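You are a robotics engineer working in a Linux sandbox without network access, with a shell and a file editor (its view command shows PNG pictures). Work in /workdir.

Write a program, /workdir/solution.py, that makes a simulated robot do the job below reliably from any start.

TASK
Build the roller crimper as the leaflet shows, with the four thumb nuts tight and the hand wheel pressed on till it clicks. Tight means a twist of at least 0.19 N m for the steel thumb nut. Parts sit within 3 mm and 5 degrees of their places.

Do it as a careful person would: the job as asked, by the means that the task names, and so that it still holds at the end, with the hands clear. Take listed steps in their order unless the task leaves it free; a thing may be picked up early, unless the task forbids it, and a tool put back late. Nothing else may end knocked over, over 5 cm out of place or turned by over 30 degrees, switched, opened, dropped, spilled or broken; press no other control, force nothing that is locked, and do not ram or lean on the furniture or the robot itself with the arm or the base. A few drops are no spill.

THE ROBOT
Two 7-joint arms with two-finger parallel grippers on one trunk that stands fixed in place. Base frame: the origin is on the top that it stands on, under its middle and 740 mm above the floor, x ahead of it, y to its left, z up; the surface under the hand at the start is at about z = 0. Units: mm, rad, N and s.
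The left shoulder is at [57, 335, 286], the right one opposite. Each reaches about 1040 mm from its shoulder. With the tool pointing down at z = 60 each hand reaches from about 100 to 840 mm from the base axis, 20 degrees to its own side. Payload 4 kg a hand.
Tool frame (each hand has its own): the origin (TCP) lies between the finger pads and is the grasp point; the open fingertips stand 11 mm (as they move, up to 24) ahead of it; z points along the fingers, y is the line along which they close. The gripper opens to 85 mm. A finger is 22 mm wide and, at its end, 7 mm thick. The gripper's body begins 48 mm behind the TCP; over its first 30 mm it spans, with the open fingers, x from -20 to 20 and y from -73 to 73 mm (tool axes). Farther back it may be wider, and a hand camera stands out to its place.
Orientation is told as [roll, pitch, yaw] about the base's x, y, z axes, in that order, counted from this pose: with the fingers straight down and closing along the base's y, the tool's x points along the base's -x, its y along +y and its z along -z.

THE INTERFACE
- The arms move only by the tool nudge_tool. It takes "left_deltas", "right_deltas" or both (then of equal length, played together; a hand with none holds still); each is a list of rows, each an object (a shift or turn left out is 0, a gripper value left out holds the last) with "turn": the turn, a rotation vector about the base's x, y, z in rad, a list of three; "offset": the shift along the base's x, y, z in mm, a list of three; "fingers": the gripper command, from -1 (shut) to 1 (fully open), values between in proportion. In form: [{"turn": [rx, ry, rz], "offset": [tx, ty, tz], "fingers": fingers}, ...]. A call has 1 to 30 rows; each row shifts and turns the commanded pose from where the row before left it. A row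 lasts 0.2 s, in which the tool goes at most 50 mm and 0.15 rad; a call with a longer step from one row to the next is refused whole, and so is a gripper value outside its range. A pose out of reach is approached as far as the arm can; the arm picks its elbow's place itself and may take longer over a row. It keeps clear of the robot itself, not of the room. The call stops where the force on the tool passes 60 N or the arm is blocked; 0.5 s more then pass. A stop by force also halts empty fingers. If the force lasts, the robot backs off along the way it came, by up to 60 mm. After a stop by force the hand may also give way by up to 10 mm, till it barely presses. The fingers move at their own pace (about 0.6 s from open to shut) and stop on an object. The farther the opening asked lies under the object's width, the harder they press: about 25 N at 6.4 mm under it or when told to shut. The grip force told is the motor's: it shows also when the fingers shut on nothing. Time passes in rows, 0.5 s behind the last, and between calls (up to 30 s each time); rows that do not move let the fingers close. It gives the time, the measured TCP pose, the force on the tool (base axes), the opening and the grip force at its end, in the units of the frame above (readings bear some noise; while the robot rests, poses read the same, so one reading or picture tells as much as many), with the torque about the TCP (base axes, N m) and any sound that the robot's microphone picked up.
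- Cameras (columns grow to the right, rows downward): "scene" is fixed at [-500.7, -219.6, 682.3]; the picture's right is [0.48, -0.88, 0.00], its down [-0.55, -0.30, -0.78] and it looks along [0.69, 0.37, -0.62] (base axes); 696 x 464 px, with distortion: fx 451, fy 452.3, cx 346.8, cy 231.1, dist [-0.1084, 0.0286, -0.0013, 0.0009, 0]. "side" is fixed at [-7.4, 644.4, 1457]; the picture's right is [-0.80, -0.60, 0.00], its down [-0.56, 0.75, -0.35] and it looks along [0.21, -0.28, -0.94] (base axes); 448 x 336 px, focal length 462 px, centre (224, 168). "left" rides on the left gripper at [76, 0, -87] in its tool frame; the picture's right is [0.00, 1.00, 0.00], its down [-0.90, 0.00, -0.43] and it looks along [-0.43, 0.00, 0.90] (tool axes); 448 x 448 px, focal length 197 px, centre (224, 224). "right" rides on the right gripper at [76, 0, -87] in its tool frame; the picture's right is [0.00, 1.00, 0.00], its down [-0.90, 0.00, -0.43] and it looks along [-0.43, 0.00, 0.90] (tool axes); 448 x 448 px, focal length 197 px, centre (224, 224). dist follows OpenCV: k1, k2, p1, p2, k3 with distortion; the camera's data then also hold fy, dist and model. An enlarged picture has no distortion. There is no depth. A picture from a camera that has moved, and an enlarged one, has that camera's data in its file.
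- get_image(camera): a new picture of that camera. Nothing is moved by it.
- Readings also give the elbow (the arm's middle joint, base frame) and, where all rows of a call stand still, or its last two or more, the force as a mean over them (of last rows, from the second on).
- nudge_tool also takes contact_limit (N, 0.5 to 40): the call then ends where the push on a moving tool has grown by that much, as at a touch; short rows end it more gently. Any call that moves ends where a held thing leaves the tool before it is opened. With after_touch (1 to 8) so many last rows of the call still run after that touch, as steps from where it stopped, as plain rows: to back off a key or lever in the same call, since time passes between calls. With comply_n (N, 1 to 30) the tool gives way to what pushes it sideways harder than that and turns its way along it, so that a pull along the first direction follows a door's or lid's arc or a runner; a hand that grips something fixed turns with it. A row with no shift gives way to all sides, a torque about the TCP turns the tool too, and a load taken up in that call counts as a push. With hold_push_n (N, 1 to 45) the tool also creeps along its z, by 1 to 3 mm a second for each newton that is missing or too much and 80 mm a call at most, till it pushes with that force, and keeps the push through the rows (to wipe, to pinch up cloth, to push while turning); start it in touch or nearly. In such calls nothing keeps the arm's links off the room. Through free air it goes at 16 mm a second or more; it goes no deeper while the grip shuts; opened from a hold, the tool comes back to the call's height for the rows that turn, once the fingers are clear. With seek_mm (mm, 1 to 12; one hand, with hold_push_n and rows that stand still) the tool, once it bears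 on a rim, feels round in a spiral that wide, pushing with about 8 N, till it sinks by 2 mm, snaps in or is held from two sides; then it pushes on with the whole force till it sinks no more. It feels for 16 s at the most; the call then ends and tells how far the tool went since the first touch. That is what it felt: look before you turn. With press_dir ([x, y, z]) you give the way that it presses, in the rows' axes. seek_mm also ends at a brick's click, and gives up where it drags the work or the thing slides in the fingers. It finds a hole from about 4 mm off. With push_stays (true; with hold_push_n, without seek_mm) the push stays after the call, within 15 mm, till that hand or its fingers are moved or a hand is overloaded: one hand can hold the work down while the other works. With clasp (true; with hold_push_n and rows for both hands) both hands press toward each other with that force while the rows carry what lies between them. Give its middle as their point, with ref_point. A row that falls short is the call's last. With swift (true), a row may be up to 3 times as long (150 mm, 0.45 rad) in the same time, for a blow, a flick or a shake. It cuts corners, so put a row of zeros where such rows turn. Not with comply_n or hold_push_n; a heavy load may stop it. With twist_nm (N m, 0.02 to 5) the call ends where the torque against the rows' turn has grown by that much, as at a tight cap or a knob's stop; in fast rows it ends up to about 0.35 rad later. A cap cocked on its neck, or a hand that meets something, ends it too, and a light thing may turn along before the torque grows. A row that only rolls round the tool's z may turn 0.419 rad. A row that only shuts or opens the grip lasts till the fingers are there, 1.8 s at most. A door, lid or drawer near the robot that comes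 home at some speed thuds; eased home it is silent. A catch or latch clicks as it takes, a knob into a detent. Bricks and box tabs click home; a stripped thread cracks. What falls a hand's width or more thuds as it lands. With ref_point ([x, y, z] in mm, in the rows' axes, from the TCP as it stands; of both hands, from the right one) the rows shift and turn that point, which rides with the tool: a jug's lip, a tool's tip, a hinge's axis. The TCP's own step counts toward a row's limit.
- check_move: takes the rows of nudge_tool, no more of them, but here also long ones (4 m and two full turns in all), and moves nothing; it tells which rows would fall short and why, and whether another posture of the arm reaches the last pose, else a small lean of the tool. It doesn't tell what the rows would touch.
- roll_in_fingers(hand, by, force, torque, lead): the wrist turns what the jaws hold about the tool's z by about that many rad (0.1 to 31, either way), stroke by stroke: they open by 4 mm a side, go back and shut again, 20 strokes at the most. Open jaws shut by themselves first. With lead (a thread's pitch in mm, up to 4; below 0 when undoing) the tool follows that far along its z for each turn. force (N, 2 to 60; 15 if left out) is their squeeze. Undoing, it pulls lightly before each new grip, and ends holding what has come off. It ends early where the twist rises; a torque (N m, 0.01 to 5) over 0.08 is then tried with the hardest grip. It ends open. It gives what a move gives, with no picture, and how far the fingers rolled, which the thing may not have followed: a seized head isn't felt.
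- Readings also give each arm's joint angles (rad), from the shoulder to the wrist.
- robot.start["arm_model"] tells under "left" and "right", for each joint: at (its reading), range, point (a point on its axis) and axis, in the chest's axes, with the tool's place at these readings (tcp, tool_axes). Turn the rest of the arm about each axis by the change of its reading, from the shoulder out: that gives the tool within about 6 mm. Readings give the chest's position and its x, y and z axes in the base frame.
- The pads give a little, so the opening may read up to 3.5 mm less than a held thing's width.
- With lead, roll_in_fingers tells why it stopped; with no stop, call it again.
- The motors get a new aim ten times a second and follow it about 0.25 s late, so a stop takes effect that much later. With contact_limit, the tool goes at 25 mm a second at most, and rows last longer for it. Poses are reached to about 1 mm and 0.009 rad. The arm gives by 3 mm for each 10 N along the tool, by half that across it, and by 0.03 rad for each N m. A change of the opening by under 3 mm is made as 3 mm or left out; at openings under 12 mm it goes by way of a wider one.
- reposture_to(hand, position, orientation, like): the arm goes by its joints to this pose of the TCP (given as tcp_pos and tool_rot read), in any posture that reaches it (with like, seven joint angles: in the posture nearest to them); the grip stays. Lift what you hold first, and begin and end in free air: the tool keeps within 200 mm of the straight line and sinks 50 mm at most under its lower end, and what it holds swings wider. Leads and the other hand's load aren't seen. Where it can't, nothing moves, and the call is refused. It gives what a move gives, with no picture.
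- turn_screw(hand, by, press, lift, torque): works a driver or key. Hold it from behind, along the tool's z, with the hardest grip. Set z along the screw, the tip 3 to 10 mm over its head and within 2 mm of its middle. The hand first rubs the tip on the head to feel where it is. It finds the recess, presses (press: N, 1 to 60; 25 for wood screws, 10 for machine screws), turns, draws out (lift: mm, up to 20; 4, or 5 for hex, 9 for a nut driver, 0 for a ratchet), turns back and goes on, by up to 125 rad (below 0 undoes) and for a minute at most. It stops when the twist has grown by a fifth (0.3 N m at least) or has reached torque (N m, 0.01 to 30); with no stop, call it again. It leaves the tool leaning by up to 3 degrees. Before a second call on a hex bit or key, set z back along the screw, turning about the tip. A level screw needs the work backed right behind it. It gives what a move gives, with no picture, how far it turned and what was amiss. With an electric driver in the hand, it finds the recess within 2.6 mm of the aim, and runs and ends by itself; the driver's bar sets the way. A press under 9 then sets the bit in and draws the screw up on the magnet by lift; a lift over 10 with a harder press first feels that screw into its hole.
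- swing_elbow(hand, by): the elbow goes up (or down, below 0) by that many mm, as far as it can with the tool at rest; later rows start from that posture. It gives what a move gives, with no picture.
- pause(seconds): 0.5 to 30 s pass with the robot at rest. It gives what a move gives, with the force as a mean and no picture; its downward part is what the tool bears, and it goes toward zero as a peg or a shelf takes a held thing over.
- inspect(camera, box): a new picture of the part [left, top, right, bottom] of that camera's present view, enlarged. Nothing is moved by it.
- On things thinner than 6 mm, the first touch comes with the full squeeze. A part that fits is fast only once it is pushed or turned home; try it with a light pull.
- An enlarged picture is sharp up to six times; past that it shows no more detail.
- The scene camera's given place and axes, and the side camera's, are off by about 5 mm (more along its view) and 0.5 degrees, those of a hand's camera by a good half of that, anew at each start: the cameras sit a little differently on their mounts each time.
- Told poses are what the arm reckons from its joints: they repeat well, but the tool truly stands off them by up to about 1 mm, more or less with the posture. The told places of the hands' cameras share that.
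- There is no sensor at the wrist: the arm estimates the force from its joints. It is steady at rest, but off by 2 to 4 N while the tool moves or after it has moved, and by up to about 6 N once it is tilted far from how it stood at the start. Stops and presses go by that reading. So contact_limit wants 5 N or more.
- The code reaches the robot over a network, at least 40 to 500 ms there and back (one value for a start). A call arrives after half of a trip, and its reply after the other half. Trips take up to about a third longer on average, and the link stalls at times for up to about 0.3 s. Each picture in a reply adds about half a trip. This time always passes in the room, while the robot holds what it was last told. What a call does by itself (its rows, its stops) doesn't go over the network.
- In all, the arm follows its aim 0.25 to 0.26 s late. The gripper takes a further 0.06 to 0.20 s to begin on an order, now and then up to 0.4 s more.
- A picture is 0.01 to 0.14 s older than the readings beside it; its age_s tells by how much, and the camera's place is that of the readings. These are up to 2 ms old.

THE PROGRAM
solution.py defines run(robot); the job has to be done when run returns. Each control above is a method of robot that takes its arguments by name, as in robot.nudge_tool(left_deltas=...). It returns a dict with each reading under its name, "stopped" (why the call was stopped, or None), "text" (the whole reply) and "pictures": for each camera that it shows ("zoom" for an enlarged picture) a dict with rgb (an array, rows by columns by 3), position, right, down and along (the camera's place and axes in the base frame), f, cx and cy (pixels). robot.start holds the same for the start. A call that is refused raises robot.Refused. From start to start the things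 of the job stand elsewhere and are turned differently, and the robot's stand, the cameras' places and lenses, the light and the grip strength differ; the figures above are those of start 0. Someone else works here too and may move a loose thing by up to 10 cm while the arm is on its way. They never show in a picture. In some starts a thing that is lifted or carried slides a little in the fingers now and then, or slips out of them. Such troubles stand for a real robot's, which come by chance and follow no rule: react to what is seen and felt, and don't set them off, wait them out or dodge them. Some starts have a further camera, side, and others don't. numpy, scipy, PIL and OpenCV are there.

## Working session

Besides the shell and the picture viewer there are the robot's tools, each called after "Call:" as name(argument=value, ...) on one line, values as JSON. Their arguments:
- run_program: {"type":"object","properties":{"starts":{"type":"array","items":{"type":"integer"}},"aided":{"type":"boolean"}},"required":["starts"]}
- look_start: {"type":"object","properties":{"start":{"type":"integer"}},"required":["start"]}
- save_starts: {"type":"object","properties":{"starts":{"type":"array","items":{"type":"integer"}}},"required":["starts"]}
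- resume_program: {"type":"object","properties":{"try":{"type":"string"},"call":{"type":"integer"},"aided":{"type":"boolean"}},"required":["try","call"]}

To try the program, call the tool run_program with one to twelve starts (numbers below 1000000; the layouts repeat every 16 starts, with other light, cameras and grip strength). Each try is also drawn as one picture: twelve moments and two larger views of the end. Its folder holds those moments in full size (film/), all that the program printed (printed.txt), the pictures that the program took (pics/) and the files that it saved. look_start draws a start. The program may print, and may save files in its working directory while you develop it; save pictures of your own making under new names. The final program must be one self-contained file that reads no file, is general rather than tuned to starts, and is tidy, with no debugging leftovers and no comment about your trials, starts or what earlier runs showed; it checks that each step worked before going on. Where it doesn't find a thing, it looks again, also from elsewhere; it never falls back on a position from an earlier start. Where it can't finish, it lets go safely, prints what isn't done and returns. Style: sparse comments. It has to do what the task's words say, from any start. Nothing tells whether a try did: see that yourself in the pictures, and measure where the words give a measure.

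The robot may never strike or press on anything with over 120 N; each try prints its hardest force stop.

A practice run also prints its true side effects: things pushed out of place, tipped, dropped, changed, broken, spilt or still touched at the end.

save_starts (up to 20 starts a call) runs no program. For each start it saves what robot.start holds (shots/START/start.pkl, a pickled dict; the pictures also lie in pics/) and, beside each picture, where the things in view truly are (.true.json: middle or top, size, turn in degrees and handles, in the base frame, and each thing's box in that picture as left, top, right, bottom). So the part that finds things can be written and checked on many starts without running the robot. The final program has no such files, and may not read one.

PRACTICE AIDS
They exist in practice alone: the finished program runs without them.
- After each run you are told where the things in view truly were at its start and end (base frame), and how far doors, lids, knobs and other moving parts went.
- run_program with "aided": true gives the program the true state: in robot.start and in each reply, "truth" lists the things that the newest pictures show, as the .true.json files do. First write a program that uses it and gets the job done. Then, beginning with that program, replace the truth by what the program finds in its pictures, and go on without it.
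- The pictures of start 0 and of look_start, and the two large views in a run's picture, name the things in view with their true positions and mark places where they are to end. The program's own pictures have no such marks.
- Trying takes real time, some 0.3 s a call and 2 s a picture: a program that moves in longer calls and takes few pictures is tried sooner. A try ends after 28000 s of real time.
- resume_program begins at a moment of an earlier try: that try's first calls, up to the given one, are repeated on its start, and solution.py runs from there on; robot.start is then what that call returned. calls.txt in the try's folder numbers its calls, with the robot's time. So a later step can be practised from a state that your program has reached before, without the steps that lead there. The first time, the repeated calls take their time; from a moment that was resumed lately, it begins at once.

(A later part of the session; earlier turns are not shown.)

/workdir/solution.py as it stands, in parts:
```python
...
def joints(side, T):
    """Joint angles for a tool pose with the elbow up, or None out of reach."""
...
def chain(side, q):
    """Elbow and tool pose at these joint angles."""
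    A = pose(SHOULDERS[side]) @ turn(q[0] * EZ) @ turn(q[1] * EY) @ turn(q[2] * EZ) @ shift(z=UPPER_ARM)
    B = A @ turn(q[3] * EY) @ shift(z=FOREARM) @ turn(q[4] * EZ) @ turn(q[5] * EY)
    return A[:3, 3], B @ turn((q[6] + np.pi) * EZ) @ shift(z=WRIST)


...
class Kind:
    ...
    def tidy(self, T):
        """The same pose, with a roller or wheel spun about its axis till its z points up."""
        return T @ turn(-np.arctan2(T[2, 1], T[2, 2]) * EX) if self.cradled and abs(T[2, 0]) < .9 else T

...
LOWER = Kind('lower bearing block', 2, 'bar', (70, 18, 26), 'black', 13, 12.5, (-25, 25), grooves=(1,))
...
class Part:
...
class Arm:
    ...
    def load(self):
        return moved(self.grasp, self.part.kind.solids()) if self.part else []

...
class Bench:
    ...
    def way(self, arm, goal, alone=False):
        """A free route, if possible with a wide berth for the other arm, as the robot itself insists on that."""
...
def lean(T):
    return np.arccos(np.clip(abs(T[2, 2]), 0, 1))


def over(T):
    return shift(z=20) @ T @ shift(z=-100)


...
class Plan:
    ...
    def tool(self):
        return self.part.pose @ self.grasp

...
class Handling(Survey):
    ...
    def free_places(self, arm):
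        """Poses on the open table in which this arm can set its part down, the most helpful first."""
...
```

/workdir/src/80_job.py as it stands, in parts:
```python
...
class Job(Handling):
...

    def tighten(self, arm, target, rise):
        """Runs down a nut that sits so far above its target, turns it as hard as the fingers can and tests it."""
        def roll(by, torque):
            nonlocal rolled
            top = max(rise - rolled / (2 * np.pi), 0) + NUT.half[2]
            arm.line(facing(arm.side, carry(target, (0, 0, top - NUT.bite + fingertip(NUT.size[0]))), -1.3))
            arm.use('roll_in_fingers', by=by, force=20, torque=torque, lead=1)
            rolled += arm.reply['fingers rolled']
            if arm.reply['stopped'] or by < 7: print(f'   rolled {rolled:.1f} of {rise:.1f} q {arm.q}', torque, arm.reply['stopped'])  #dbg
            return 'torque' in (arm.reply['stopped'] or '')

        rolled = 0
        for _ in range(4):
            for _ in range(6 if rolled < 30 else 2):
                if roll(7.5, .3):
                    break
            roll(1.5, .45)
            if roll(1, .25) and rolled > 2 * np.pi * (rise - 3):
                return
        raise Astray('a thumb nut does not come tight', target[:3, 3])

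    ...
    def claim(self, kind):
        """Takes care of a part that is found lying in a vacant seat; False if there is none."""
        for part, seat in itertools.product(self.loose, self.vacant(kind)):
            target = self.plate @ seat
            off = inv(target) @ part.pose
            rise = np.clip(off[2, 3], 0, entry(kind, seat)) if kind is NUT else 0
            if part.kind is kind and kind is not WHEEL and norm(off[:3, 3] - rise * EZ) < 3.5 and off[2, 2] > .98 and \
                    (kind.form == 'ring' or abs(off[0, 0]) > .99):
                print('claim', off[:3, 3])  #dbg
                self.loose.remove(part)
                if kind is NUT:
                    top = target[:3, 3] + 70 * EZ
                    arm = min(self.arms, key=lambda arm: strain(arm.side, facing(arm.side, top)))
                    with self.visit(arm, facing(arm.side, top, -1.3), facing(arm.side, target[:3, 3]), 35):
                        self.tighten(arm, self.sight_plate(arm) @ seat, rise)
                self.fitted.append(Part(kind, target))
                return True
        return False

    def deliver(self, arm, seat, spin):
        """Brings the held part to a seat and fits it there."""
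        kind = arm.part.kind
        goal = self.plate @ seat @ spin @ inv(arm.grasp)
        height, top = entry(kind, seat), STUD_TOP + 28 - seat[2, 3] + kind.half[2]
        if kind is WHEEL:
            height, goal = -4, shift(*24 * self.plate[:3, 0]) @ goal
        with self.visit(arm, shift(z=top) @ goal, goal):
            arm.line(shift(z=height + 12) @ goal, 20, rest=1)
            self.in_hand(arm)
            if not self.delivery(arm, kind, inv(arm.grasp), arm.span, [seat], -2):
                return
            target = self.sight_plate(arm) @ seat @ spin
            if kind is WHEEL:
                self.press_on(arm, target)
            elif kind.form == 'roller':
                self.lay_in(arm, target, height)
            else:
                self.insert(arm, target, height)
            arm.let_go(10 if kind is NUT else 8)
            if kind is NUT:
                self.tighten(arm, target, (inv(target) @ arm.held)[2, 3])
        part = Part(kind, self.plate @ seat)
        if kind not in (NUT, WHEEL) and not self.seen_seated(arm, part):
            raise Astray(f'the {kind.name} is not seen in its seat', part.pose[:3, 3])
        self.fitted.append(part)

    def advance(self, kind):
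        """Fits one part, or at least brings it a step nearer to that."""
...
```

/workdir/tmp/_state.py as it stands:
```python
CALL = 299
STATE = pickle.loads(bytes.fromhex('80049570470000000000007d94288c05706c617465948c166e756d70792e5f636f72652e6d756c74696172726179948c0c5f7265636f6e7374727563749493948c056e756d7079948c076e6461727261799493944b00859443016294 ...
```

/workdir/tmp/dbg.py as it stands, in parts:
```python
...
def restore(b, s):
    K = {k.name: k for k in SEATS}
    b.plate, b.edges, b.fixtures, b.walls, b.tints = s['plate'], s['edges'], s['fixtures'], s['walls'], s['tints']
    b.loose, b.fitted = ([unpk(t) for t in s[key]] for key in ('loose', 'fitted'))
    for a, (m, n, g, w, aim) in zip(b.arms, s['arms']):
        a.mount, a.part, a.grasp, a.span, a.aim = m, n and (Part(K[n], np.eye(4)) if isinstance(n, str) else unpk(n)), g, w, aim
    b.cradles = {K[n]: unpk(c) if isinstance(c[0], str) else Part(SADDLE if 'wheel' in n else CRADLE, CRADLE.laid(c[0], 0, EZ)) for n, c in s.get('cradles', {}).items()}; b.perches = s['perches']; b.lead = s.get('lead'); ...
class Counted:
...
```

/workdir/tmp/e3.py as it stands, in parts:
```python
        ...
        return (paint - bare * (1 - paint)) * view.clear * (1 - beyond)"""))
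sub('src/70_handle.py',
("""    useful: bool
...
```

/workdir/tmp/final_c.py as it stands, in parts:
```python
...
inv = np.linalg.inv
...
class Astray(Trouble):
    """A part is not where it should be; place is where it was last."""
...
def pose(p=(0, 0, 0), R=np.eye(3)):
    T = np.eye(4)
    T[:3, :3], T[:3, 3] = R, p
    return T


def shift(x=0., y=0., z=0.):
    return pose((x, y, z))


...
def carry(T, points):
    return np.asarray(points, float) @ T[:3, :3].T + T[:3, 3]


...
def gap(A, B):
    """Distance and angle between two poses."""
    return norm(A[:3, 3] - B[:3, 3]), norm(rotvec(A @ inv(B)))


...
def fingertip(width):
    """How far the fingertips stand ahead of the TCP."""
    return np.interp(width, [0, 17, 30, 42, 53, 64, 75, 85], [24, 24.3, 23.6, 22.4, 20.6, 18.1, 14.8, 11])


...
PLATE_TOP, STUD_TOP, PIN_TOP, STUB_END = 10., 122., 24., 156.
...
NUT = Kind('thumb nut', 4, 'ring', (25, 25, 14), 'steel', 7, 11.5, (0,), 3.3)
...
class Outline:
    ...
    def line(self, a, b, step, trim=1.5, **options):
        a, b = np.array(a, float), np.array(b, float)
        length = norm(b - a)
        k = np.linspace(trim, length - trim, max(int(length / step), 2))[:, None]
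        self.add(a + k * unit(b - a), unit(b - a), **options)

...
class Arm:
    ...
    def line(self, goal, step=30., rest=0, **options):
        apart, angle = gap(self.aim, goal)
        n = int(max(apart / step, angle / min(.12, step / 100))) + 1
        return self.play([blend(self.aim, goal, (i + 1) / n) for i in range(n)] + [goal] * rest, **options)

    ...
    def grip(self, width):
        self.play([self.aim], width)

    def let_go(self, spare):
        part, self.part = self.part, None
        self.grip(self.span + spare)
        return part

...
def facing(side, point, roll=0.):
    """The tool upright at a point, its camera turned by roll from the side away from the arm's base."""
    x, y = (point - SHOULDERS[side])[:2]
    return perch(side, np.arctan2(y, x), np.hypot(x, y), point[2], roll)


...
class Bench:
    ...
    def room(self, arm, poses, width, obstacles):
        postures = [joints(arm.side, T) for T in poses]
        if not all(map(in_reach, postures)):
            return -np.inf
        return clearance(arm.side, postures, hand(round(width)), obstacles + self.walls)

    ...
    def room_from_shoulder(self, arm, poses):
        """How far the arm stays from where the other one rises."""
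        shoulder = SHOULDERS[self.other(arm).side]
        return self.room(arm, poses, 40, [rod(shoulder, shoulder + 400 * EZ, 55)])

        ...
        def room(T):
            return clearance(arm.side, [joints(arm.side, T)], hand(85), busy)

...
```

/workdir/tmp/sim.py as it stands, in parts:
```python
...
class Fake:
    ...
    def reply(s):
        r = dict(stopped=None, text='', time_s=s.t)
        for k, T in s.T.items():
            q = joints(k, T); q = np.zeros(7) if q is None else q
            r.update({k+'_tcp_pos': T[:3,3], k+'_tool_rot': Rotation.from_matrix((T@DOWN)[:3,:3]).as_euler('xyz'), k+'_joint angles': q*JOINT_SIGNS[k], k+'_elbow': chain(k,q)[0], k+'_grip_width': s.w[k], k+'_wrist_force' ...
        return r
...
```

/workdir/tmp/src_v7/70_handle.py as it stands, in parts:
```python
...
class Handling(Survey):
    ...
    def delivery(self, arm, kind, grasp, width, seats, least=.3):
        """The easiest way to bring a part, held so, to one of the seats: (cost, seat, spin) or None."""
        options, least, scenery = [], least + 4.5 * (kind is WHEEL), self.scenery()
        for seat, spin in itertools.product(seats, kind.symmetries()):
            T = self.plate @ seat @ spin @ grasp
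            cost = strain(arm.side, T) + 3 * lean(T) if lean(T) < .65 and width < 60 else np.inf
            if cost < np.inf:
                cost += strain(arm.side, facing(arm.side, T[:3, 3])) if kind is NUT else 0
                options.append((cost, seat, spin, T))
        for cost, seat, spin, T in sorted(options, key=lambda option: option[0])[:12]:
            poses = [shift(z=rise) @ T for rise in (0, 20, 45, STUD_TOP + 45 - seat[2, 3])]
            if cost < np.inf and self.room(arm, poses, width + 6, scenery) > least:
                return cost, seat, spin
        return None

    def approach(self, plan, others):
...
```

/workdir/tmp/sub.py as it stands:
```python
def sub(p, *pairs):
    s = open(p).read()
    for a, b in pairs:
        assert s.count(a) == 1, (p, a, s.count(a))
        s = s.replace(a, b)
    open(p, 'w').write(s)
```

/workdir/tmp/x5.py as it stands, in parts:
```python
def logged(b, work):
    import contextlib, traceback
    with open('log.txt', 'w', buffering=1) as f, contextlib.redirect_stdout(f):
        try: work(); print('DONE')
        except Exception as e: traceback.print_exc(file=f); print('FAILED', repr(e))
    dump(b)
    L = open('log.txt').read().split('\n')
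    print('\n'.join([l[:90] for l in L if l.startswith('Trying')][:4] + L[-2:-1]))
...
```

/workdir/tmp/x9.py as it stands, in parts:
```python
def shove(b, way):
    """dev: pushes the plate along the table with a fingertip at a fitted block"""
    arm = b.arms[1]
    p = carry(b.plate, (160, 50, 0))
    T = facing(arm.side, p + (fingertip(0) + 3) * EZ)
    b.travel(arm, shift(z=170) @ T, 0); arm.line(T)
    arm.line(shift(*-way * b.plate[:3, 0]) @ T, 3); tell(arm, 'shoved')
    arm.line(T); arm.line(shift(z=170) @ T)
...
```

```bash
cd /workdir && cp -r src tmp/src_v8 && python3 - <<'EOF'
exec(open('tmp/sub.py').read())
sub('src/80_job.py',
('''    def tighten(self, arm, target, rise):
''','''    def stances(self, arm, point):
        """Upright tool poses over a nut, first those whose camera stays well clear of the other arm."""
        poses = [facing(arm.side, point, roll) for roll in (-1.3, -.6, 0, .6, 1.3)]
        return sorted(poses, key=lambda T: -min(self.room_from_shoulder(arm, [T]), 60))

    def poise(self, arm, point):
        """Sets the open fingers upright round a nut."""
        for T in self.stances(arm, point):
            arm.line(T, width=35 if arm.width < 30 else None)
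            apart, angle = gap(arm.pose, T)
            if apart < 3 and angle < .04:
                return
            print('poise', apart, angle)  #dbg
        raise Astray('the hand does not get onto a thumb nut', point)

    def tighten(self, arm, target, rise):
'''),
('''            arm.line(facing(arm.side, carry(target, (0, 0, top - NUT.bite + fingertip(NUT.size[0]))), -1.3))
''','''            self.poise(arm, carry(target, (0, 0, top - NUT.bite + fingertip(NUT.size[0]))))
'''),
('''            return 'torque' in (arm.reply['stopped'] or '')
''','''            if arm.width < NUT.size[0] - 5:
                arm.grip(35)
                raise Astray('the fingers find no thumb nut to turn', target[:3, 3])
            return 'torque' in (arm.reply['stopped'] or '')
'''),
('''facing(arm.side, top, -1.3), facing(arm.side, target[:3, 3]), 35)''','''self.stances(arm, top)[0], facing(arm.side, target[:3, 3]), 35)'''))
sub('src/80_job.py', ('''            arm.line(T, width=35 if arm.width < 30 else None)
''','''            arm.line(T)
'''))
EOF
cat > tmp/x10.py <<'EOF'


def run(robot):
    b = Job(Counted(robot, CALL)); restore(b, STATE)
    arm = b.arms[0]
    real = arm.read
    def read(reply):
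        real(reply)
        print('      r', reply['time_s'], arm.pose[:3,3], arm.pose[:3,2], arm.q, arm.width, [l[:300] for l in reply['text'].split('\n') if not l.startswith(('left', 'right', 'chest', 'time'))])
    arm.read = read
    logged(b, lambda: b.advance(NUT))
EOF
./resume.sh 062_start248 299 tmp/x10.py
```

```text
2333 solution.py
```

Call:
resume_program(try="062_start248", call=299)

```text
start 248: the program ran to its end; ended at 1250 s after 33 calls; force stops 0; side effects: none; picture: runs/064_start248/film.png
truly, at the start (base frame, mm): lower bearing block middle [82.0, -123.0, 13.0], turned -118.0 degrees; lower bearing block middle [340.0, -191.0, 13.0], turned 153.0 degrees; plain roller middle [209.0, 98.0, 23.0], turned -83.0 degrees; double bearing block middle [156.0, -601.0, 15.0], turned -85.0 degrees; double bearing block middle [318.0, -322.0, 15.0], turned -133.0 degrees; drive roller middle [261.0, 190.0, 23.0], turned -93.0 degrees; bearing cap middle [428.0, -576.0, 14.0], turned -82.0 degrees; bearing cap middle [326.0, -508.0, 14.0], turned 31.0 degrees; spring bush middle [388.0, -345.0, 8.0], turned -14.0 degrees; spring bush middle [97.0, -534.0, 8.0], turned -24.0 degrees; spring bush middle [-66.0, -371.0, 8.0], turned -91.0 degrees; spring bush middle [358.0, -427.0, 8.0], turned 16.0 degrees; feed table middle [224.0, 258.0, 20.0], turned -179.0 degrees; depth stop middle [201.0, 392.0, 26.0], turned -178.0 degrees; steel thumb nut middle [160.0, -421.0, 7.0], turned -138.0 degrees; steel thumb nut middle [96.0, -247.0, 7.0], turned -127.0 degrees
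truly, at the end (base frame, mm): lower bearing block middle [218.0, -222.0, 23.0], turned -90.0 degrees; lower bearing block middle [217.0, 23.0, 23.0], turned -90.0 degrees; plain roller middle [217.0, -100.0, 36.0], turned 0.0 degrees; double bearing block middle [218.0, -222.0, 51.0], turned -90.0 degrees; double bearing block middle [217.0, 23.0, 51.0], turned -90.0 degrees; drive roller middle [218.0, -110.0, 66.0], turned -180.0 degrees; bearing cap middle [219.0, -222.0, 80.0], turned 90.0 degrees; bearing cap middle [218.0, 23.0, 80.0], turned 90.0 degrees; spring bush middle [243.0, 22.0, 102.0], turned -24.0 degrees; spring bush middle [243.0, -222.0, 102.0], turned 87.0 degrees; spring bush middle [193.0, -222.0, 102.0], turned 78.0 degrees; spring bush middle [193.0, 22.0, 102.0], turned 105.0 degrees; feed table middle [224.0, 258.0, 20.0], turned -179.0 degrees; depth stop middle [201.0, 392.0, 26.0], turned -178.0 degrees; steel thumb nut middle [160.0, -421.0, 7.0], turned -138.0 degrees; steel thumb nut middle [96.0, -247.0, 7.0], turned -127.0 degrees
DONE
```

```bash
cd /workdir && cut -c1-260 runs/064*/log.txt | tail -42
```

```text
plan thumb nut left [ 149. -296.    7.] 2.08 0.3 47.0 lift True [ 2.  1. 22.]
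      r 966.7 [ 185.4 -263.4  216. ] [-0.26 -0.06 -0.97] [-1.11  0.82 -0.29  0.96 -0.05  1.39 -1.52] 47.7 []
      r 969.4 [ 176.1 -288.5  110.2] [-0.29 -0.07 -0.96] [-1.12  0.97 -0.28  1.03 -0.08  1.18 -1.52] 47.7 []
   fitted 0 0.71 0.78 [-0.38  3.07  0.  ]
      r 971.3 [ 164.5 -287.3   72.9] [-0.29 -0.07 -0.96] [-1.14  1.   -0.27  1.08 -0.08  1.08 -1.51] 47.7 []
      r 974.6 [ 151.5 -292.9   29.1] [-0.29 -0.07 -0.96] [-1.16  1.06 -0.26  1.1  -0.08  1.   -1.51] 47.7 []
      r 976.1 [ 151.8 -293.    29.3] [-0.29 -0.07 -0.96] [-1.16  1.06 -0.26  1.1  -0.08  1.   -1.51] 24.9 []
   shut 976.1 err [ 1.1 -0.9  0.7] [3. 1. 4.] z 29.3 F [ 0.1 -0.2  1. ] w 24.9  
      r 977.1 [ 151.4 -292.3   33.4] [-0.29 -0.07 -0.96] [-1.16  1.06 -0.26  1.1  -0.08  1.   -1.51] 24.9 []
      r 978.9 [ 175.6 -289.2  111.2] [-0.29 -0.07 -0.96] [-1.13  0.97 -0.26  1.02 -0.09  1.18 -1.51] 24.9 []
      r 984.7 [ 195.4 -226.2  180.3] [-0.08  0.28 -0.96] [-1.2   1.03 -0.44  0.69  0.33  1.77 -0.17] 24.9 []
      r 985.9 [ 195.7 -226.3  164.1] [-0.08  0.28 -0.96] [-1.19  1.04 -0.44  0.73  0.33  1.73 -0.18] 24.9 []
   in hand 1 0.62 [0.77 0.55 0.82] [ 9.05  7.29 -0.  ]
   slid 2 0.62 [1.07 0.64 1.04] [12.    4.84 -0.  ]
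   plate 3 0.99 [-0.83 -1.  ] [-4.48]
      r 988.5 [ 192.6 -224.   154.8] [-0.08  0.28 -0.96] [-1.18  1.03 -0.45  0.78  0.32  1.68 -0.17] 24.9 []
      r 990.7 [ 193.3 -224.9  145.2] [-0.08  0.28 -0.96] [-1.18  1.04 -0.44  0.79  0.32  1.66 -0.17] 24.9 []
   insert 0.0 0.0 left [0.91 0.19 6.7 ] 990.7 err [0. 0. 0.] [0. 0. 0.] z 145.2 F [ 2.4 -1.2  3.1] w 24.9  
      r 992.0 [ 193.3 -224.2  142.4] [-0.08  0.28 -0.96] [-1.18  1.04 -0.44  0.8   0.33  1.65 -0.17] 34.8 []
      r 994.1 [ 192.1 -220.3  137.7] [-0.01  0.   -1.  ] [-1.15  0.79 -0.36  1.28  0.27  1.12 -0.8 ] 34.8 []
      r 1028.4 [ 192.3 -220.6  137.6] [ 0.    0.01 -1.  ] [-1.09  0.81 -0.48  1.28  0.38  1.14  0.36] 37.2 ['fingers rolled: 7.505', 'strokes: 4']
      r 1031.5 [ 191.7 -222.6  138.8] [-0. -0. -1.] [-1.24  0.77 -0.18  1.28  0.14  1.1  -0.7 ] 37.2 []
      r 1065.4 [ 192.2 -221.2  137.9] [-0.  0. -1.] [-1.12  0.8  -0.41  1.28  0.32  1.13  0.39] 37.2 ['fingers rolled: 7.505', 'strokes: 4']
      r 1068.5 [ 192.9 -222.2  138.1] [-0. -0. -1.] [-1.27  0.76 -0.11  1.29  0.08  1.1  -0.66] 37.2 []
      r 1101.6 [ 192.  -222.   137.5] [ 0.01  0.   -1.  ] [-1.14  0.79 -0.37  1.28  0.3   1.12  0.4 ] 37.6 ['fingers rolled: 7.505', 'strokes: 4']
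      r 1104.7 [ 192.1 -221.7  135.5] [-0. -0. -1.] [-1.29  0.76 -0.08  1.3   0.06  1.08 -0.64] 37.6 []
      r 1138.6 [ 192.1 -221.4  135.4] [-0. -0. -1.] [-1.14  0.79 -0.37  1.29  0.29  1.11  0.43] 37.6 ['fingers rolled: 7.505', 'strokes: 4']
      r 1141.7 [ 192.1 -220.9  136.6] [ 0. -0. -1.] [-1.3   0.75 -0.06  1.3   0.05  1.08 -0.64] 37.6 []
      r 1175.7 [ 191.9 -220.9  135.7] [ 0. -0. -1.] [-1.15  0.79 -0.36  1.29  0.28  1.1   0.41] 36.5 ['fingers rolled: 7.505', 'strokes: 4']
      r 1178.9 [ 193.4 -221.9  136.5] [ 0.  0. -1.] [-1.3   0.76 -0.06  1.29  0.05  1.09 -0.63] 36.5 []
      r 1222.6 [ 191.9 -221.2  136.6] [ 0. -0. -1.] [-1.32  0.75 -0.04  1.3   0.03  1.08 -0.82] 37.6 ['fingers rolled: 2.601', 'strokes: 6', 'stopped: the twist at the wrist rose to the torque asked for']
   rolled 40.1 of 3.9 q [-1.32  0.75 -0.04  1.3   0.03  1.08 -0.82] 0.3 the twist at the wrist rose to the torque asked for
      r 1223.9 [ 192.2 -221.4  136.8] [ 0. -0. -1.] [-1.29  0.76 -0.09  1.3   0.07  1.08 -0.65] 37.6 []
      r 1232.2 [ 191.7 -221.8  136.4] [ 0. -0. -1.] [-1.1   0.81 -0.46  1.28  0.37  1.13  0.64] 37.6 ['fingers rolled: 1.501', 'strokes: 2']
   rolled 41.6 of 3.9 q [-1.1   0.81 -0.46  1.28  0.37  1.13  0.64] 0.45 None
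      r 1235.7 [ 193.6 -222.1  135.9] [-0. -0. -1.] [-1.28  0.76 -0.09  1.29  0.07  1.09 -0.65] 37.6 []
      r 1248.1 [ 193.  -222.3  136.1] [-0. -0. -1.] [-1.24  0.77 -0.17  1.29  0.13  1.09 -0.37] 37.2 ['fingers rolled: 0.297', 'strokes: 2', 'stopped: the twist at the wrist rose to the torque asked for']
   rolled 41.9 of 3.9 q [-1.24  0.77 -0.17  1.29  0.13  1.09 -0.37] 0.25 the twist at the wrist rose to the torque asked for
      r 1249.4 [ 194.8 -225.5  178.8] [-0. -0. -1.] [-1.24  0.73 -0.18  1.21  0.13  1.21 -0.36] 37.2 []
DONE
```

```bash
cd /workdir && python3 - <<'EOF'
exec(open('tmp/sub.py').read())
sub('src/80_job.py',
('''            if apart < 3 and angle < .04:
                return
            print('poise\'''','''            if apart < 4.5 and angle < .05:
                return
            print('poise\''''),
('''            arm.let_go(10 if kind is NUT else 8)
            if kind is NUT:
                self.tighten(arm, target, (inv(target) @ arm.held)[2, 3])
''','''            rise = (inv(target) @ arm.held)[2, 3]
            arm.let_go(10 if kind is NUT else 8)
            if kind is NUT:
                self.tighten(arm, target, rise)
'''))
sub('src/70_handle.py',
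('''        for cost, seat, spin, T in sorted(options, key=lambda option: option[0])[:12]:
            poses = [shift(z=rise) @ T for rise in (0, 20, 45, STUD_TOP + 45 - seat[2, 3])]
            if cost < np.inf and self.room(arm, poses, width + 6, scenery) > least:
                return cost, seat, spin
        return None
''','''        best = np.inf, None, None
        for cost, seat, spin, T in sorted(options, key=lambda option: option[0])[:12]:
            poses = [shift(z=rise) @ T for rise in (0, 20, 45, STUD_TOP + 45 - seat[2, 3])]
            if cost < best[0] and self.room(arm, poses, width + 6, scenery) > least:
                cost += .1 * max(55 - self.room_from_shoulder(arm, poses), 0)
                best = min(best, (cost, seat, spin), key=lambda option: option[0])
        return best if best[0] < np.inf else None
'''))
EOF
./build.sh tmp/dbg.py; grep -n "##\|plan\|pass on\|set down\|Trying\|shut" runs/062_start243/log.txt | head -60 | cut -c1-200; time python3 tmp/t32.py | cut -c1-400
```

```text
2309 solution.py
7:## lower bearing block call 28 t 81.9
8:plan lower bearing block left [112. -29.  13.] 3.55 0.1 40.0 lift True [ 5.  0. 31.]
10:   shut 100.5 err [-0.2  1.5  0.6] [-0. -6.  1.] z 44.8 F [ 1.  -0.2 -1.3] w 18.0  
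18:## lower bearing block call 47 t 119.6
19:plan lower bearing block right [ 161. -281.   13.] 9.08 0.8 40.0 lift False [ 9.  0. 25.]
21:   shut 135.1 err [-1.6  0.8 -0.3] [4. 2. 0.] z 38.0 F [ 0.2 -0.9 -1.2] w 18.0  
22:pass on [ 175.39 -270.54   13.  ] [0. 0. 1.]
24:   set down -0.1 146.5 err [0. 0. 0.] [ 0. -0. -0.] z 37.9 F [ 1.2 -2.3 -0.2] w 18.0 stopped in row 9 (right hand): the force on the tool changed by as much as was asked; the commanded pose now l 
25:## lower bearing block call 60 t 149.1
26:plan lower bearing block left [ 175. -271.   13.] 6.46 0.6 40.0 lift True [18.  0. 27.]
28:   shut 165.1 err [ 0.1 -0.5  0.1] [-2. -2. -4.] z 39.8 F [ 0.7 -1.3 -1.1] w 18.0  
30:Trying again: the lower bearing block slipped out of the fingers.
31:## lower bearing block call 68 t 167.2
39:plan lower bearing block left [ 194. -210.    9.] 2.99 0.6 85 turn True [ 0. 13.  7.]
41:   shut 203.1 err [-0.6 -0.2  0.6] [ 4.  3. -6.] z 22.1 F [ 1.8  0.  -1.1] w 69.9  
42:pass on [ 224.84 -370.82    9.  ] [0. 1. 0.]
44:   set down -0.3 230.9 err [0. 0. 0.] [-0. -0. -0.] z 22.0 F [ 1.6 -0.4 -2.5] w 69.9 stopped in row 10 (left hand): the force on the tool changed by as much as was asked; the commanded pose now l 
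45:## lower bearing block call 95 t 233.5
46:plan lower bearing block left [ 225. -371.    9.] 2.63 0.6 85 turn True [ 0. 13.  7.]
48:   shut 241.2 err [1.  0.1 0.6] [ 3. -2.  4.] z 22.3 F [ 2.4 -0.6 -2.6] w 69.9  
49:pass on [ 224.84 -370.82    9.  ] [0. 1. 0.]
51:   set down -0.2 251.5 err [0. 0. 0.] [ 0. -0.  0.] z 22.1 F [ 1.  -1.8 -1.9] w 69.9 stopped in row 10 (left hand): the force on the tool changed by as much as was asked; the commanded pose now l 
52:## lower bearing block call 107 t 254.2
53:plan lower bearing block right [ 225. -371.    9.] 2.78 0.6 85 turn True [ 0. 13.  7.]
55:   shut 270.0 err [ 0.7  0.5 -0.8] [ 5. -5.  2.] z 20.9 F [ 0.  -0.6 -2.2] w 69.9  
56:pass on [ 175.39 -270.54    9.  ] [0. 1. 0.]
58:   set down 0.2 278.7 err [0. 0. 0.] [-0.  0. -0.] z 21.1 F [ 0.  -1.8  1. ] w 69.9 stopped in row 9 (right hand): the force on the tool changed by as much as was asked; the commanded pose now l 
59:## lower bearing block call 120 t 281.3
60:plan lower bearing block right [ 175. -271.    9.] 2.61 0.6 85 turn True [ 0. 13.  7.]
62:   shut 289.2 err [-0.1  0.2  0. ] [-6. -2. -3.] z 21.7 F [ 0.5 -0.6 -0.8] w 69.9  
63:pass on [ 175.39 -270.54    9.  ] [0. 1. 0.]
65:   set down -0.0 297.4 err [0. 0. 0.] [0. 0. 0.] z 21.7 F [ 1.4 -0.8  0.2] w 69.9 stopped in row 9 (right hand): the force on the tool changed by as much as was asked; the commanded pose now l 
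66:## lower bearing block call 132 t 300.0
67:plan lower bearing block left [ 175. -271.    9.] 2.78 0.6 85 turn True [ 0. 13.  7.]
69:   shut 315.2 err [ 1.2 -0.5  0.5] [2. 1. 3.] z 22.2 F [ 1.1 -0.5 -1.5] w 69.9  
70:pass on [ 224.84 -370.82    9.  ] [0. 1. 0.]
74:   set down 11.4 328.1 err [0. 0. 0.] [ 0. -0.  0.] z 33.6 F [ 2.  -0.9  0. ] w 69.9 stopped in row 5 (left hand): the force on the tool changed by as much as was asked; the commanded pose now li 
75:Trying again: the lower bearing block needs a new look.
76:## lower bearing block call 147 t 330.9
84:plan lower bearing block left [ 225. -372.   10.] 4.27 0.82 85 turn True [  0. -12.   8.]
86:   shut 376.5 err [-0.8 -0.4 -0.3] [-1. -1. -2.] z 22.0 F [ 0.9 -0.9 -1.4] w 69.9  
87:pass on [ 224.97 -345.82   13.  ] [0. 0. 1.]
89:   set down 0.1 392.7 err [0. 0. 0.] [ 0.  0. -0.] z 20.8 F [ 0.9 -1.3 -2.5] w 69.9 stopped in row 10 (left hand): the force on the tool changed by as much as was asked; the commanded pose now l 
90:## lower bearing block call 173 t 395.4
91:plan lower bearing block left [ 225. -346.   13.] 8.4 0.6 40.0 lift True [18.  0. 27.]
93:   shut 414.4 err [-0.3  0.7 -0.3] [5. 1. 1.] z 39.4 F [ 1.6  0.6 -3.1] w 18.0  
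96:## lower bearing block call 187 t 430.1
97:pass on [ 224.97 -345.82   13.  ] [0. 0. 1.]
99:   set down -0.5 442.6 err [0. 0. 0.] [-0.  0.  0.] z 40.6 F [ 1.7 -0.4 -1.7] w 18.0 stopped in row 10 (left hand): the force on the tool changed by as much as was asked; the commanded pose now l 
100:## lower bearing block call 192 t 445.2
101:plan lower bearing block left [ 225. -346.   13.] 6.27 0.6 40.0 lift True [18.  0. 27.]
103:   shut 455.3 err [0.5 0.7 1. ] [ 1.  1. -1.] z 40.7 F [ 1.1 -0.5 -3. ] w 18.0  
114:## plain roller call 211 t 482.9
115:plan plain roller left [265. 342.  23.] 3.82 0.2 38.6 lift True [-2.  0. 18.]
117:   shut 492.6 err [-0.5  0.5  0.9] [-5. -6. -4.] z 41.8 F [ 1.7 -0.1 -0.6] w 29.6  
128:## double bearing block call 233 t 518.3
129:plan double bearing block right [ 386. -285.   15.] 0.39 0.0 40.0 lift True [ 0.  0. 28.]
131:   shut 529.3 err [0.7 0.4 0.4] [-0. -6.  0.] z 43.1 F [-1.1 -0.8 -2. ] w 18.0  
139:## double bearing block call 252 t 550.6
140:plan double bearing block right [103. 146.  15.] 1.12 0.1 40.0 lift True [-1.  0. 29.]
lower bearing block [0. 1. 0.] [(70, 2.15, 0.75, 2.0, 1, 2.0), (70, 2.21, 0.97, 2.0, 1, 2.0), (70, 2.24, 0.82, 2.0, 1, 2.0), (70, 2.3, 0.6, 2.0, 1, 2.0), (70, 2.66, 1.12, 2.0, 1, 2.0)]
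lower bearing block [-0. -0. -1.] [(18, 0.15, 0.75, 2.0, 1, 23.0), (18, 0.21, 0.97, 2.0, 1, 23.0), (18, 0.24, 0.82, 2.0, 1, 23.0), (18, 0.3, 0.6, 2.0, 1, 23.0), (18, 0.66, 1.12, 2.0, 1, 23.0), (70, 2.15, 0.75, 2.0, 1, 2.0), (70, 2.21, 0.97, 2.0, 1, 2.0), (70, 2.24, 0.82, 2.0, 1, 2.0), (70, 2.3, 0.6, 2.0, 1, 2.0), (70, 2.66, 1.12, 2.0, 1, 2.0)]
lower bearing block [1. 0. 0.] [(18, 0.15, 0.75, 23.0, 1, 2.0), (18, 0.21, 0.97, 23.0, 1, 2.0), (18, 0.24, 0.82, 23.0, 1, 2.0), (18, 0.3, 0.6, 23.0, 1, 2.0), (18, 0.66, 1.12, 23.0, 1, 2.0)]
double bearing block [0. 1. 0.] [(70, 2.15, 0.75, 2.0, 1, 3.0), (70, 2.21, 0.97, 2.0, 1, 3.0), (70, 2.24, 0.82, 2.0, 1, 3.0), (70, 2.3, 0.6, 2.0, 1, 3.0), (70, 2.66, 1.12, 2.0, 1, 3.0)]
double bearing block [-0. -0. -1.] [(18, 0.15, 0.75, 3.0, 1, 23.0), (18, 0.21, 0.97, 3.0, 1, 23.0), (18, 0.24, 0.82, 3.0, 1, 23.0), (18, 0.3, 0.6, 3.0, 1, 23.0), (18, 0.66, 1.12, 3.0, 1, 23.0), (70, 2.15, 0.75, 3.0, 1, 2.0), (70, 2.21, 0.97, 3.0, 1, 2.0), (70, 2.24, 0.82, 3.0, 1, 2.0), (70, 2.3, 0.6, 3.0, 1, 2.0), (70, 2.66, 1.12, 3.0, 1, 2.0)]
double bearing block [1. 0. 0.] [(18, 0.15, 0.75, 23.0, 1, 3.0), (18, 0.21, 0.97, 23.0, 1, 3.0), (18, 0.24, 0.82, 23.0, 1, 3.0), (18, 0.3, 0.6, 23.0, 1, 3.0), (18, 0.66, 1.12, 23.0, 1, 3.0)]
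bearing cap [0. 1. 0.] [(70, 2.15, 0.75, 2.0, 1, 2.0), (70, 2.21, 0.97, 2.0, 1, 2.0), (70, 2.24, 0.82, 2.0, 1, 2.0), (70, 2.3, 0.6, 2.0, 1, 2.0), (70, 2.66, 1.12, 2.0, 1, 2.0)]
bearing cap [-0. -0. -1.] [(18, 0.15, 0.75, 2.0, 1, 23.0), (18, 0.21, 0.97, 2.0, 1, 23.0), (18, 0.24, 0.82, 2.0, 1, 23.0), (18, 0.3, 0.6, 2.0, 1, 23.0), (18, 0.66, 1.12, 2.0, 1, 23.0), (70, 2.15, 0.75, 2.0, 1, 2.0), (70, 2.21, 0.97, 2.0, 1, 2.0), (70, 2.24, 0.82, 2.0, 1, 2.0), (70, 2.3, 0.6, 2.0, 1, 2.0), (70, 2.66, 1.12, 2.0, 1, 2.0)]
bearing cap [1. 0. 0.] [(18, 0.15, 0.75, 23.0, 1, 2.0), (18, 0.21, 0.97, 23.0, 1, 2.0), (18, 0.24, 0.82, 23.0, 1, 2.0), (18, 0.3, 0.6, 23.0, 1, 2.0), (18, 0.66, 1.12, 23.0, 1, 2.0)]
feed table [0. 1. 0.] [(40, 0.15, 0.75, 6.0, 1, 88.0), (40, 0.21, 0.97, 6.0, 1, 88.0), (40, 0.24, 0.82, 6.0, 1, 88.0), (40, 0.3, 0.6, 6.0, 1, 88.0), (40, 0.66, 1.12, 6.0, 1, 88.0)]
feed table [-0. -0. -1.] [(36, 0.15, 0.75, 8.0, 1, 88.0), (36, 0.21, 0.97, 8.0, 1, 88.0), (36, 0.24, 0.82, 8.0, 1, 88.0), (36, 0.3, 0.6, 8.0, 1, 88.0), (36, 0.66, 1.12, 8.0, 1, 88.0)]
feed table [1. 0. 0.] [(36, 0.15, 0.75, 88.0, 1, 8.0), (36, 0.21, 0.97, 88.0, 1, 8.0), (36, 0.24, 0.82, 88.0, 1, 8.0), (36, 0.3, 0.6, 88.0, 1, 8.0), (36, 0.66, 1.12, 88.0, 1, 8.0)]
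depth stop [0. 1. 0.] [(52, 0.15, 0.75, 2.0, 1, 68.0), (52, 0.21, 0.97, 2.0, 1, 68.0), (52, 0.24, 0.82, 2.0, 1, 68.0), (52, 0.3, 0.6, 2.0, 1, 68.0), (52, 0.66, 1.12, 2.0, 1, 68.0)]
depth stop [-0. -0. -1.] [(18, 0.15, 0.75, 14.0, 1, 68.0), (18, 0.21, 0.97, 14.0, 1, 68.0), (18, 0.24, 0.82, 14.0, 1, 68.0), (18, 0.3, 0.6, 14.0, 1, 68.0), (18, 0.66, 1.12, 14.0, 1, 68.0)]
depth stop [1. 0. 0.] [(18, 0.15, 0.75, 68.0, 1, 14.0), (18, 0.21, 0.97, 68.0, 1, 14.0), (18, 0.24, 0.82, 68.0, 1, 14.0), (18, 0.3, 0.6, 68.0, 1, 14.0), (18, 0.66, 1.12, 68.0, 1, 14.0)]
spring bush [0. 1. 0.] [(16, 0.15, 0.75, 2.0, 1, 2.0), (16, 0.21, 0.97, 2.0, 1, 2.0), (16, 0.24, 0.82, 2.0, 1, 2.0), (16, 0.3, 0.6, 2.0, 1, 2.0), (16, 0.66, 1.12, 2.0, 1, 2.0)]
spring bush [-0. -0. -1.] [(16, 0.15, 0.75, 2.0, 1, 2.0), (16, 0.21, 0.97, 2.0, 1, 2.0), (16, 0.24, 0.82, 2.0, 1, 2.0), (16, 0.3, 0.6, 2.0, 1, 2.0), (16, 0.66, 1.12, 2.0, 1, 2.0)]
spring bush [1. 0. 0.] [(16, 0.15, 0.75, 2.0, 1, 2.0), (16, 0.21, 0.97, 2.0, 1, 2.0), (16, 0.24, 0.82, 2.0, 1, 2.0), (16, 0.3, 0.6, 2.0, 1, 2.0), (16, 0.66, 1.12, 2.0, 1, 2.0)]
thumb nut [0. 1. 0.] [(25, 0.15, 0.75, 2.0, 1, 2.0), (25, 0.21, 0.97, 2.0, 1, 2.0), (25, 0.24, 0.82, 2.0, 1, 2.0), (25, 0.3, 0.6, 2.0, 1, 2.0), (25, 0.66, 1.12, 2.0, 1, 2.0)]
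thumb nut [-0. -0. -1.] [(25, 0.15, 0.75, 2.0, 1, 2.0), (25, 0.21, 0.97, 2.0, 1, 2.0), (25, 0.24, 0.82, 2.0, 1, 2.0), (25, 0.3, 0.6, 2.0, 1, 2.0), (25, 0.66, 1.12, 2.0, 1, 2.0)]
thumb nut [1. 0. 0.] [(25, 0.15, 0.75, 2.0, 1, 2.0), (25, 0.21, 0.97, 2.0, 1, 2.0), (25, 0.24, 0.82, 2.0, 1, 2.0), (25, 0.3, 0.6, 2.0, 1, 2.0), (25, 0.66, 1.12, 2.0, 1, 2.0)]
hand wheel [0. 1. 0.] []
hand wheel [-0. -0. -1.] []
hand wheel [1. 0. 0.] [(46, 0.15, 0.75, 2.0, 1, -60.5), (46, 0.15, 0.75, 2.0, 1, 11.1), (46, 0.21, 0.97, 2.0, 1, -62.3), (46, 0.21, 0.97, 2.0, 1, 11.1), (46, 0.24, 0.82, 2.0, 1, -64.0), (46, 0.24, 0.82, 2.0, 1, 11.1), (46, 0.3, 0.6, 2.0, 1, -72.7), (46, 0.3, 0.6, 2.0, 1, 11.1), (46, 0.66, 1.12, 2.0, 1, -63.8), (46, 0.66, 1.12, 2.0, 1, 11.1)]
real	0m4.853s
user	0m4.923s
sys	0m0.064s
```

```bash
cd /workdir && cat > tmp/t33.py <<'EOF'
import time; exec(open('solution.py').read())
class R:
    Refused=Exception
    start=pickle.load(open('shots/0/start.pkl','rb'))
S=pickle.load(open('runs/062_start243/states.pkl','rb'))
b=Job(R)
for c in (95,107):
    restore(b,S[c])
    for a in b.arms:
        a.pose=a.aim; a.elbow=chain(a.side,joints(a.side,a.aim))[0]
    part=[p for p in b.loose if p.kind is LOWER][0]
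    plan=b.plan(part); arm=plan.arm
    print(c,arm.side,plan.cost,plan.use,lean(plan.tool),plan.tool[:3,0],plan.tool[:3,2])
    b.loose.remove(part); arm.part,arm.span,arm.grasp=part,plan.span,inv(plan.grasp); arm.pose=arm.aim=plan.hover; arm.width=plan.span
    for place in itertools.islice(b.free_places(arm),30):
        T=place@inv(arm.grasp)
        w=b.way(arm,over(T),alone=True)
        p=w and b.plan(Part(LOWER,LOWER.tidy(place)))
        print('  ',place[:3,3],place[2,:3],T[:3,2],T[:3,0],bool(w),p and (p.use,p.useful,round(p.cost,1)))
EOF
time python3 tmp/t33.py
```

```text
95 left 2.6345765951101408 turn 0.6 [ 0.41  0.71 -0.56] [-0.28 -0.49 -0.83]
   [ 224.7  -395.82   13.  ] [0. 0. 1.] [-0.41 -0.71 -0.56] [-0.28 -0.49  0.83] True ('lift', False, np.float64(7.4))
   [ 224.84 -370.82    9.  ] [0. 1. 0.] [-0.28 -0.49 -0.83] [ 0.41  0.71 -0.56] True ('turn', True, np.float64(2.6))
   [ 224.7  -395.82    9.  ] [0. 1. 0.] [-0.49 -0.28 -0.83] [ 0.71  0.41 -0.56] True ('turn', True, np.float64(2.6))
   [ 500.24 -297.33    9.  ] [0. 1. 0.] [-0.   -0.56 -0.83] [ 0.    0.83 -0.56] True ('turn', True, np.float64(2.5))
107 right 2.782771688153195 turn 0.6 [ 0.41  0.71 -0.56] [-0.28 -0.49 -0.83]
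   [ 175.39 -270.54    9.  ] [0. 1. 0.] [-0.28 -0.49 -0.83] [ 0.41  0.71 -0.56] True ('turn', True, np.float64(2.6))
   [ 224.97 -345.82    9.  ] [0. 1. 0.] [-0.56  0.   -0.83] [ 0.83 -0.   -0.56] True ('turn', True, np.float64(2.2))
   [ 200.11 -320.68    9.  ] [0. 1. 0.] [-0.49  0.28 -0.83] [ 0.71 -0.41 -0.56] True ('turn', True, np.float64(2.5))
   [ 199.97 -345.68    9.  ] [0. 1. 0.] [-0.56  0.   -0.83] [ 0.83 -0.   -0.56] True ('turn', True, np.float64(2.2))
   [ 224.84 -370.82    9.  ] [0. 1. 0.] [-0.49 -0.28 -0.83] [ 0.71  0.41 -0.56] True ('turn', True, np.float64(2.4))
real	0m7.012s
user	0m7.158s
sys	0m0.052s
```

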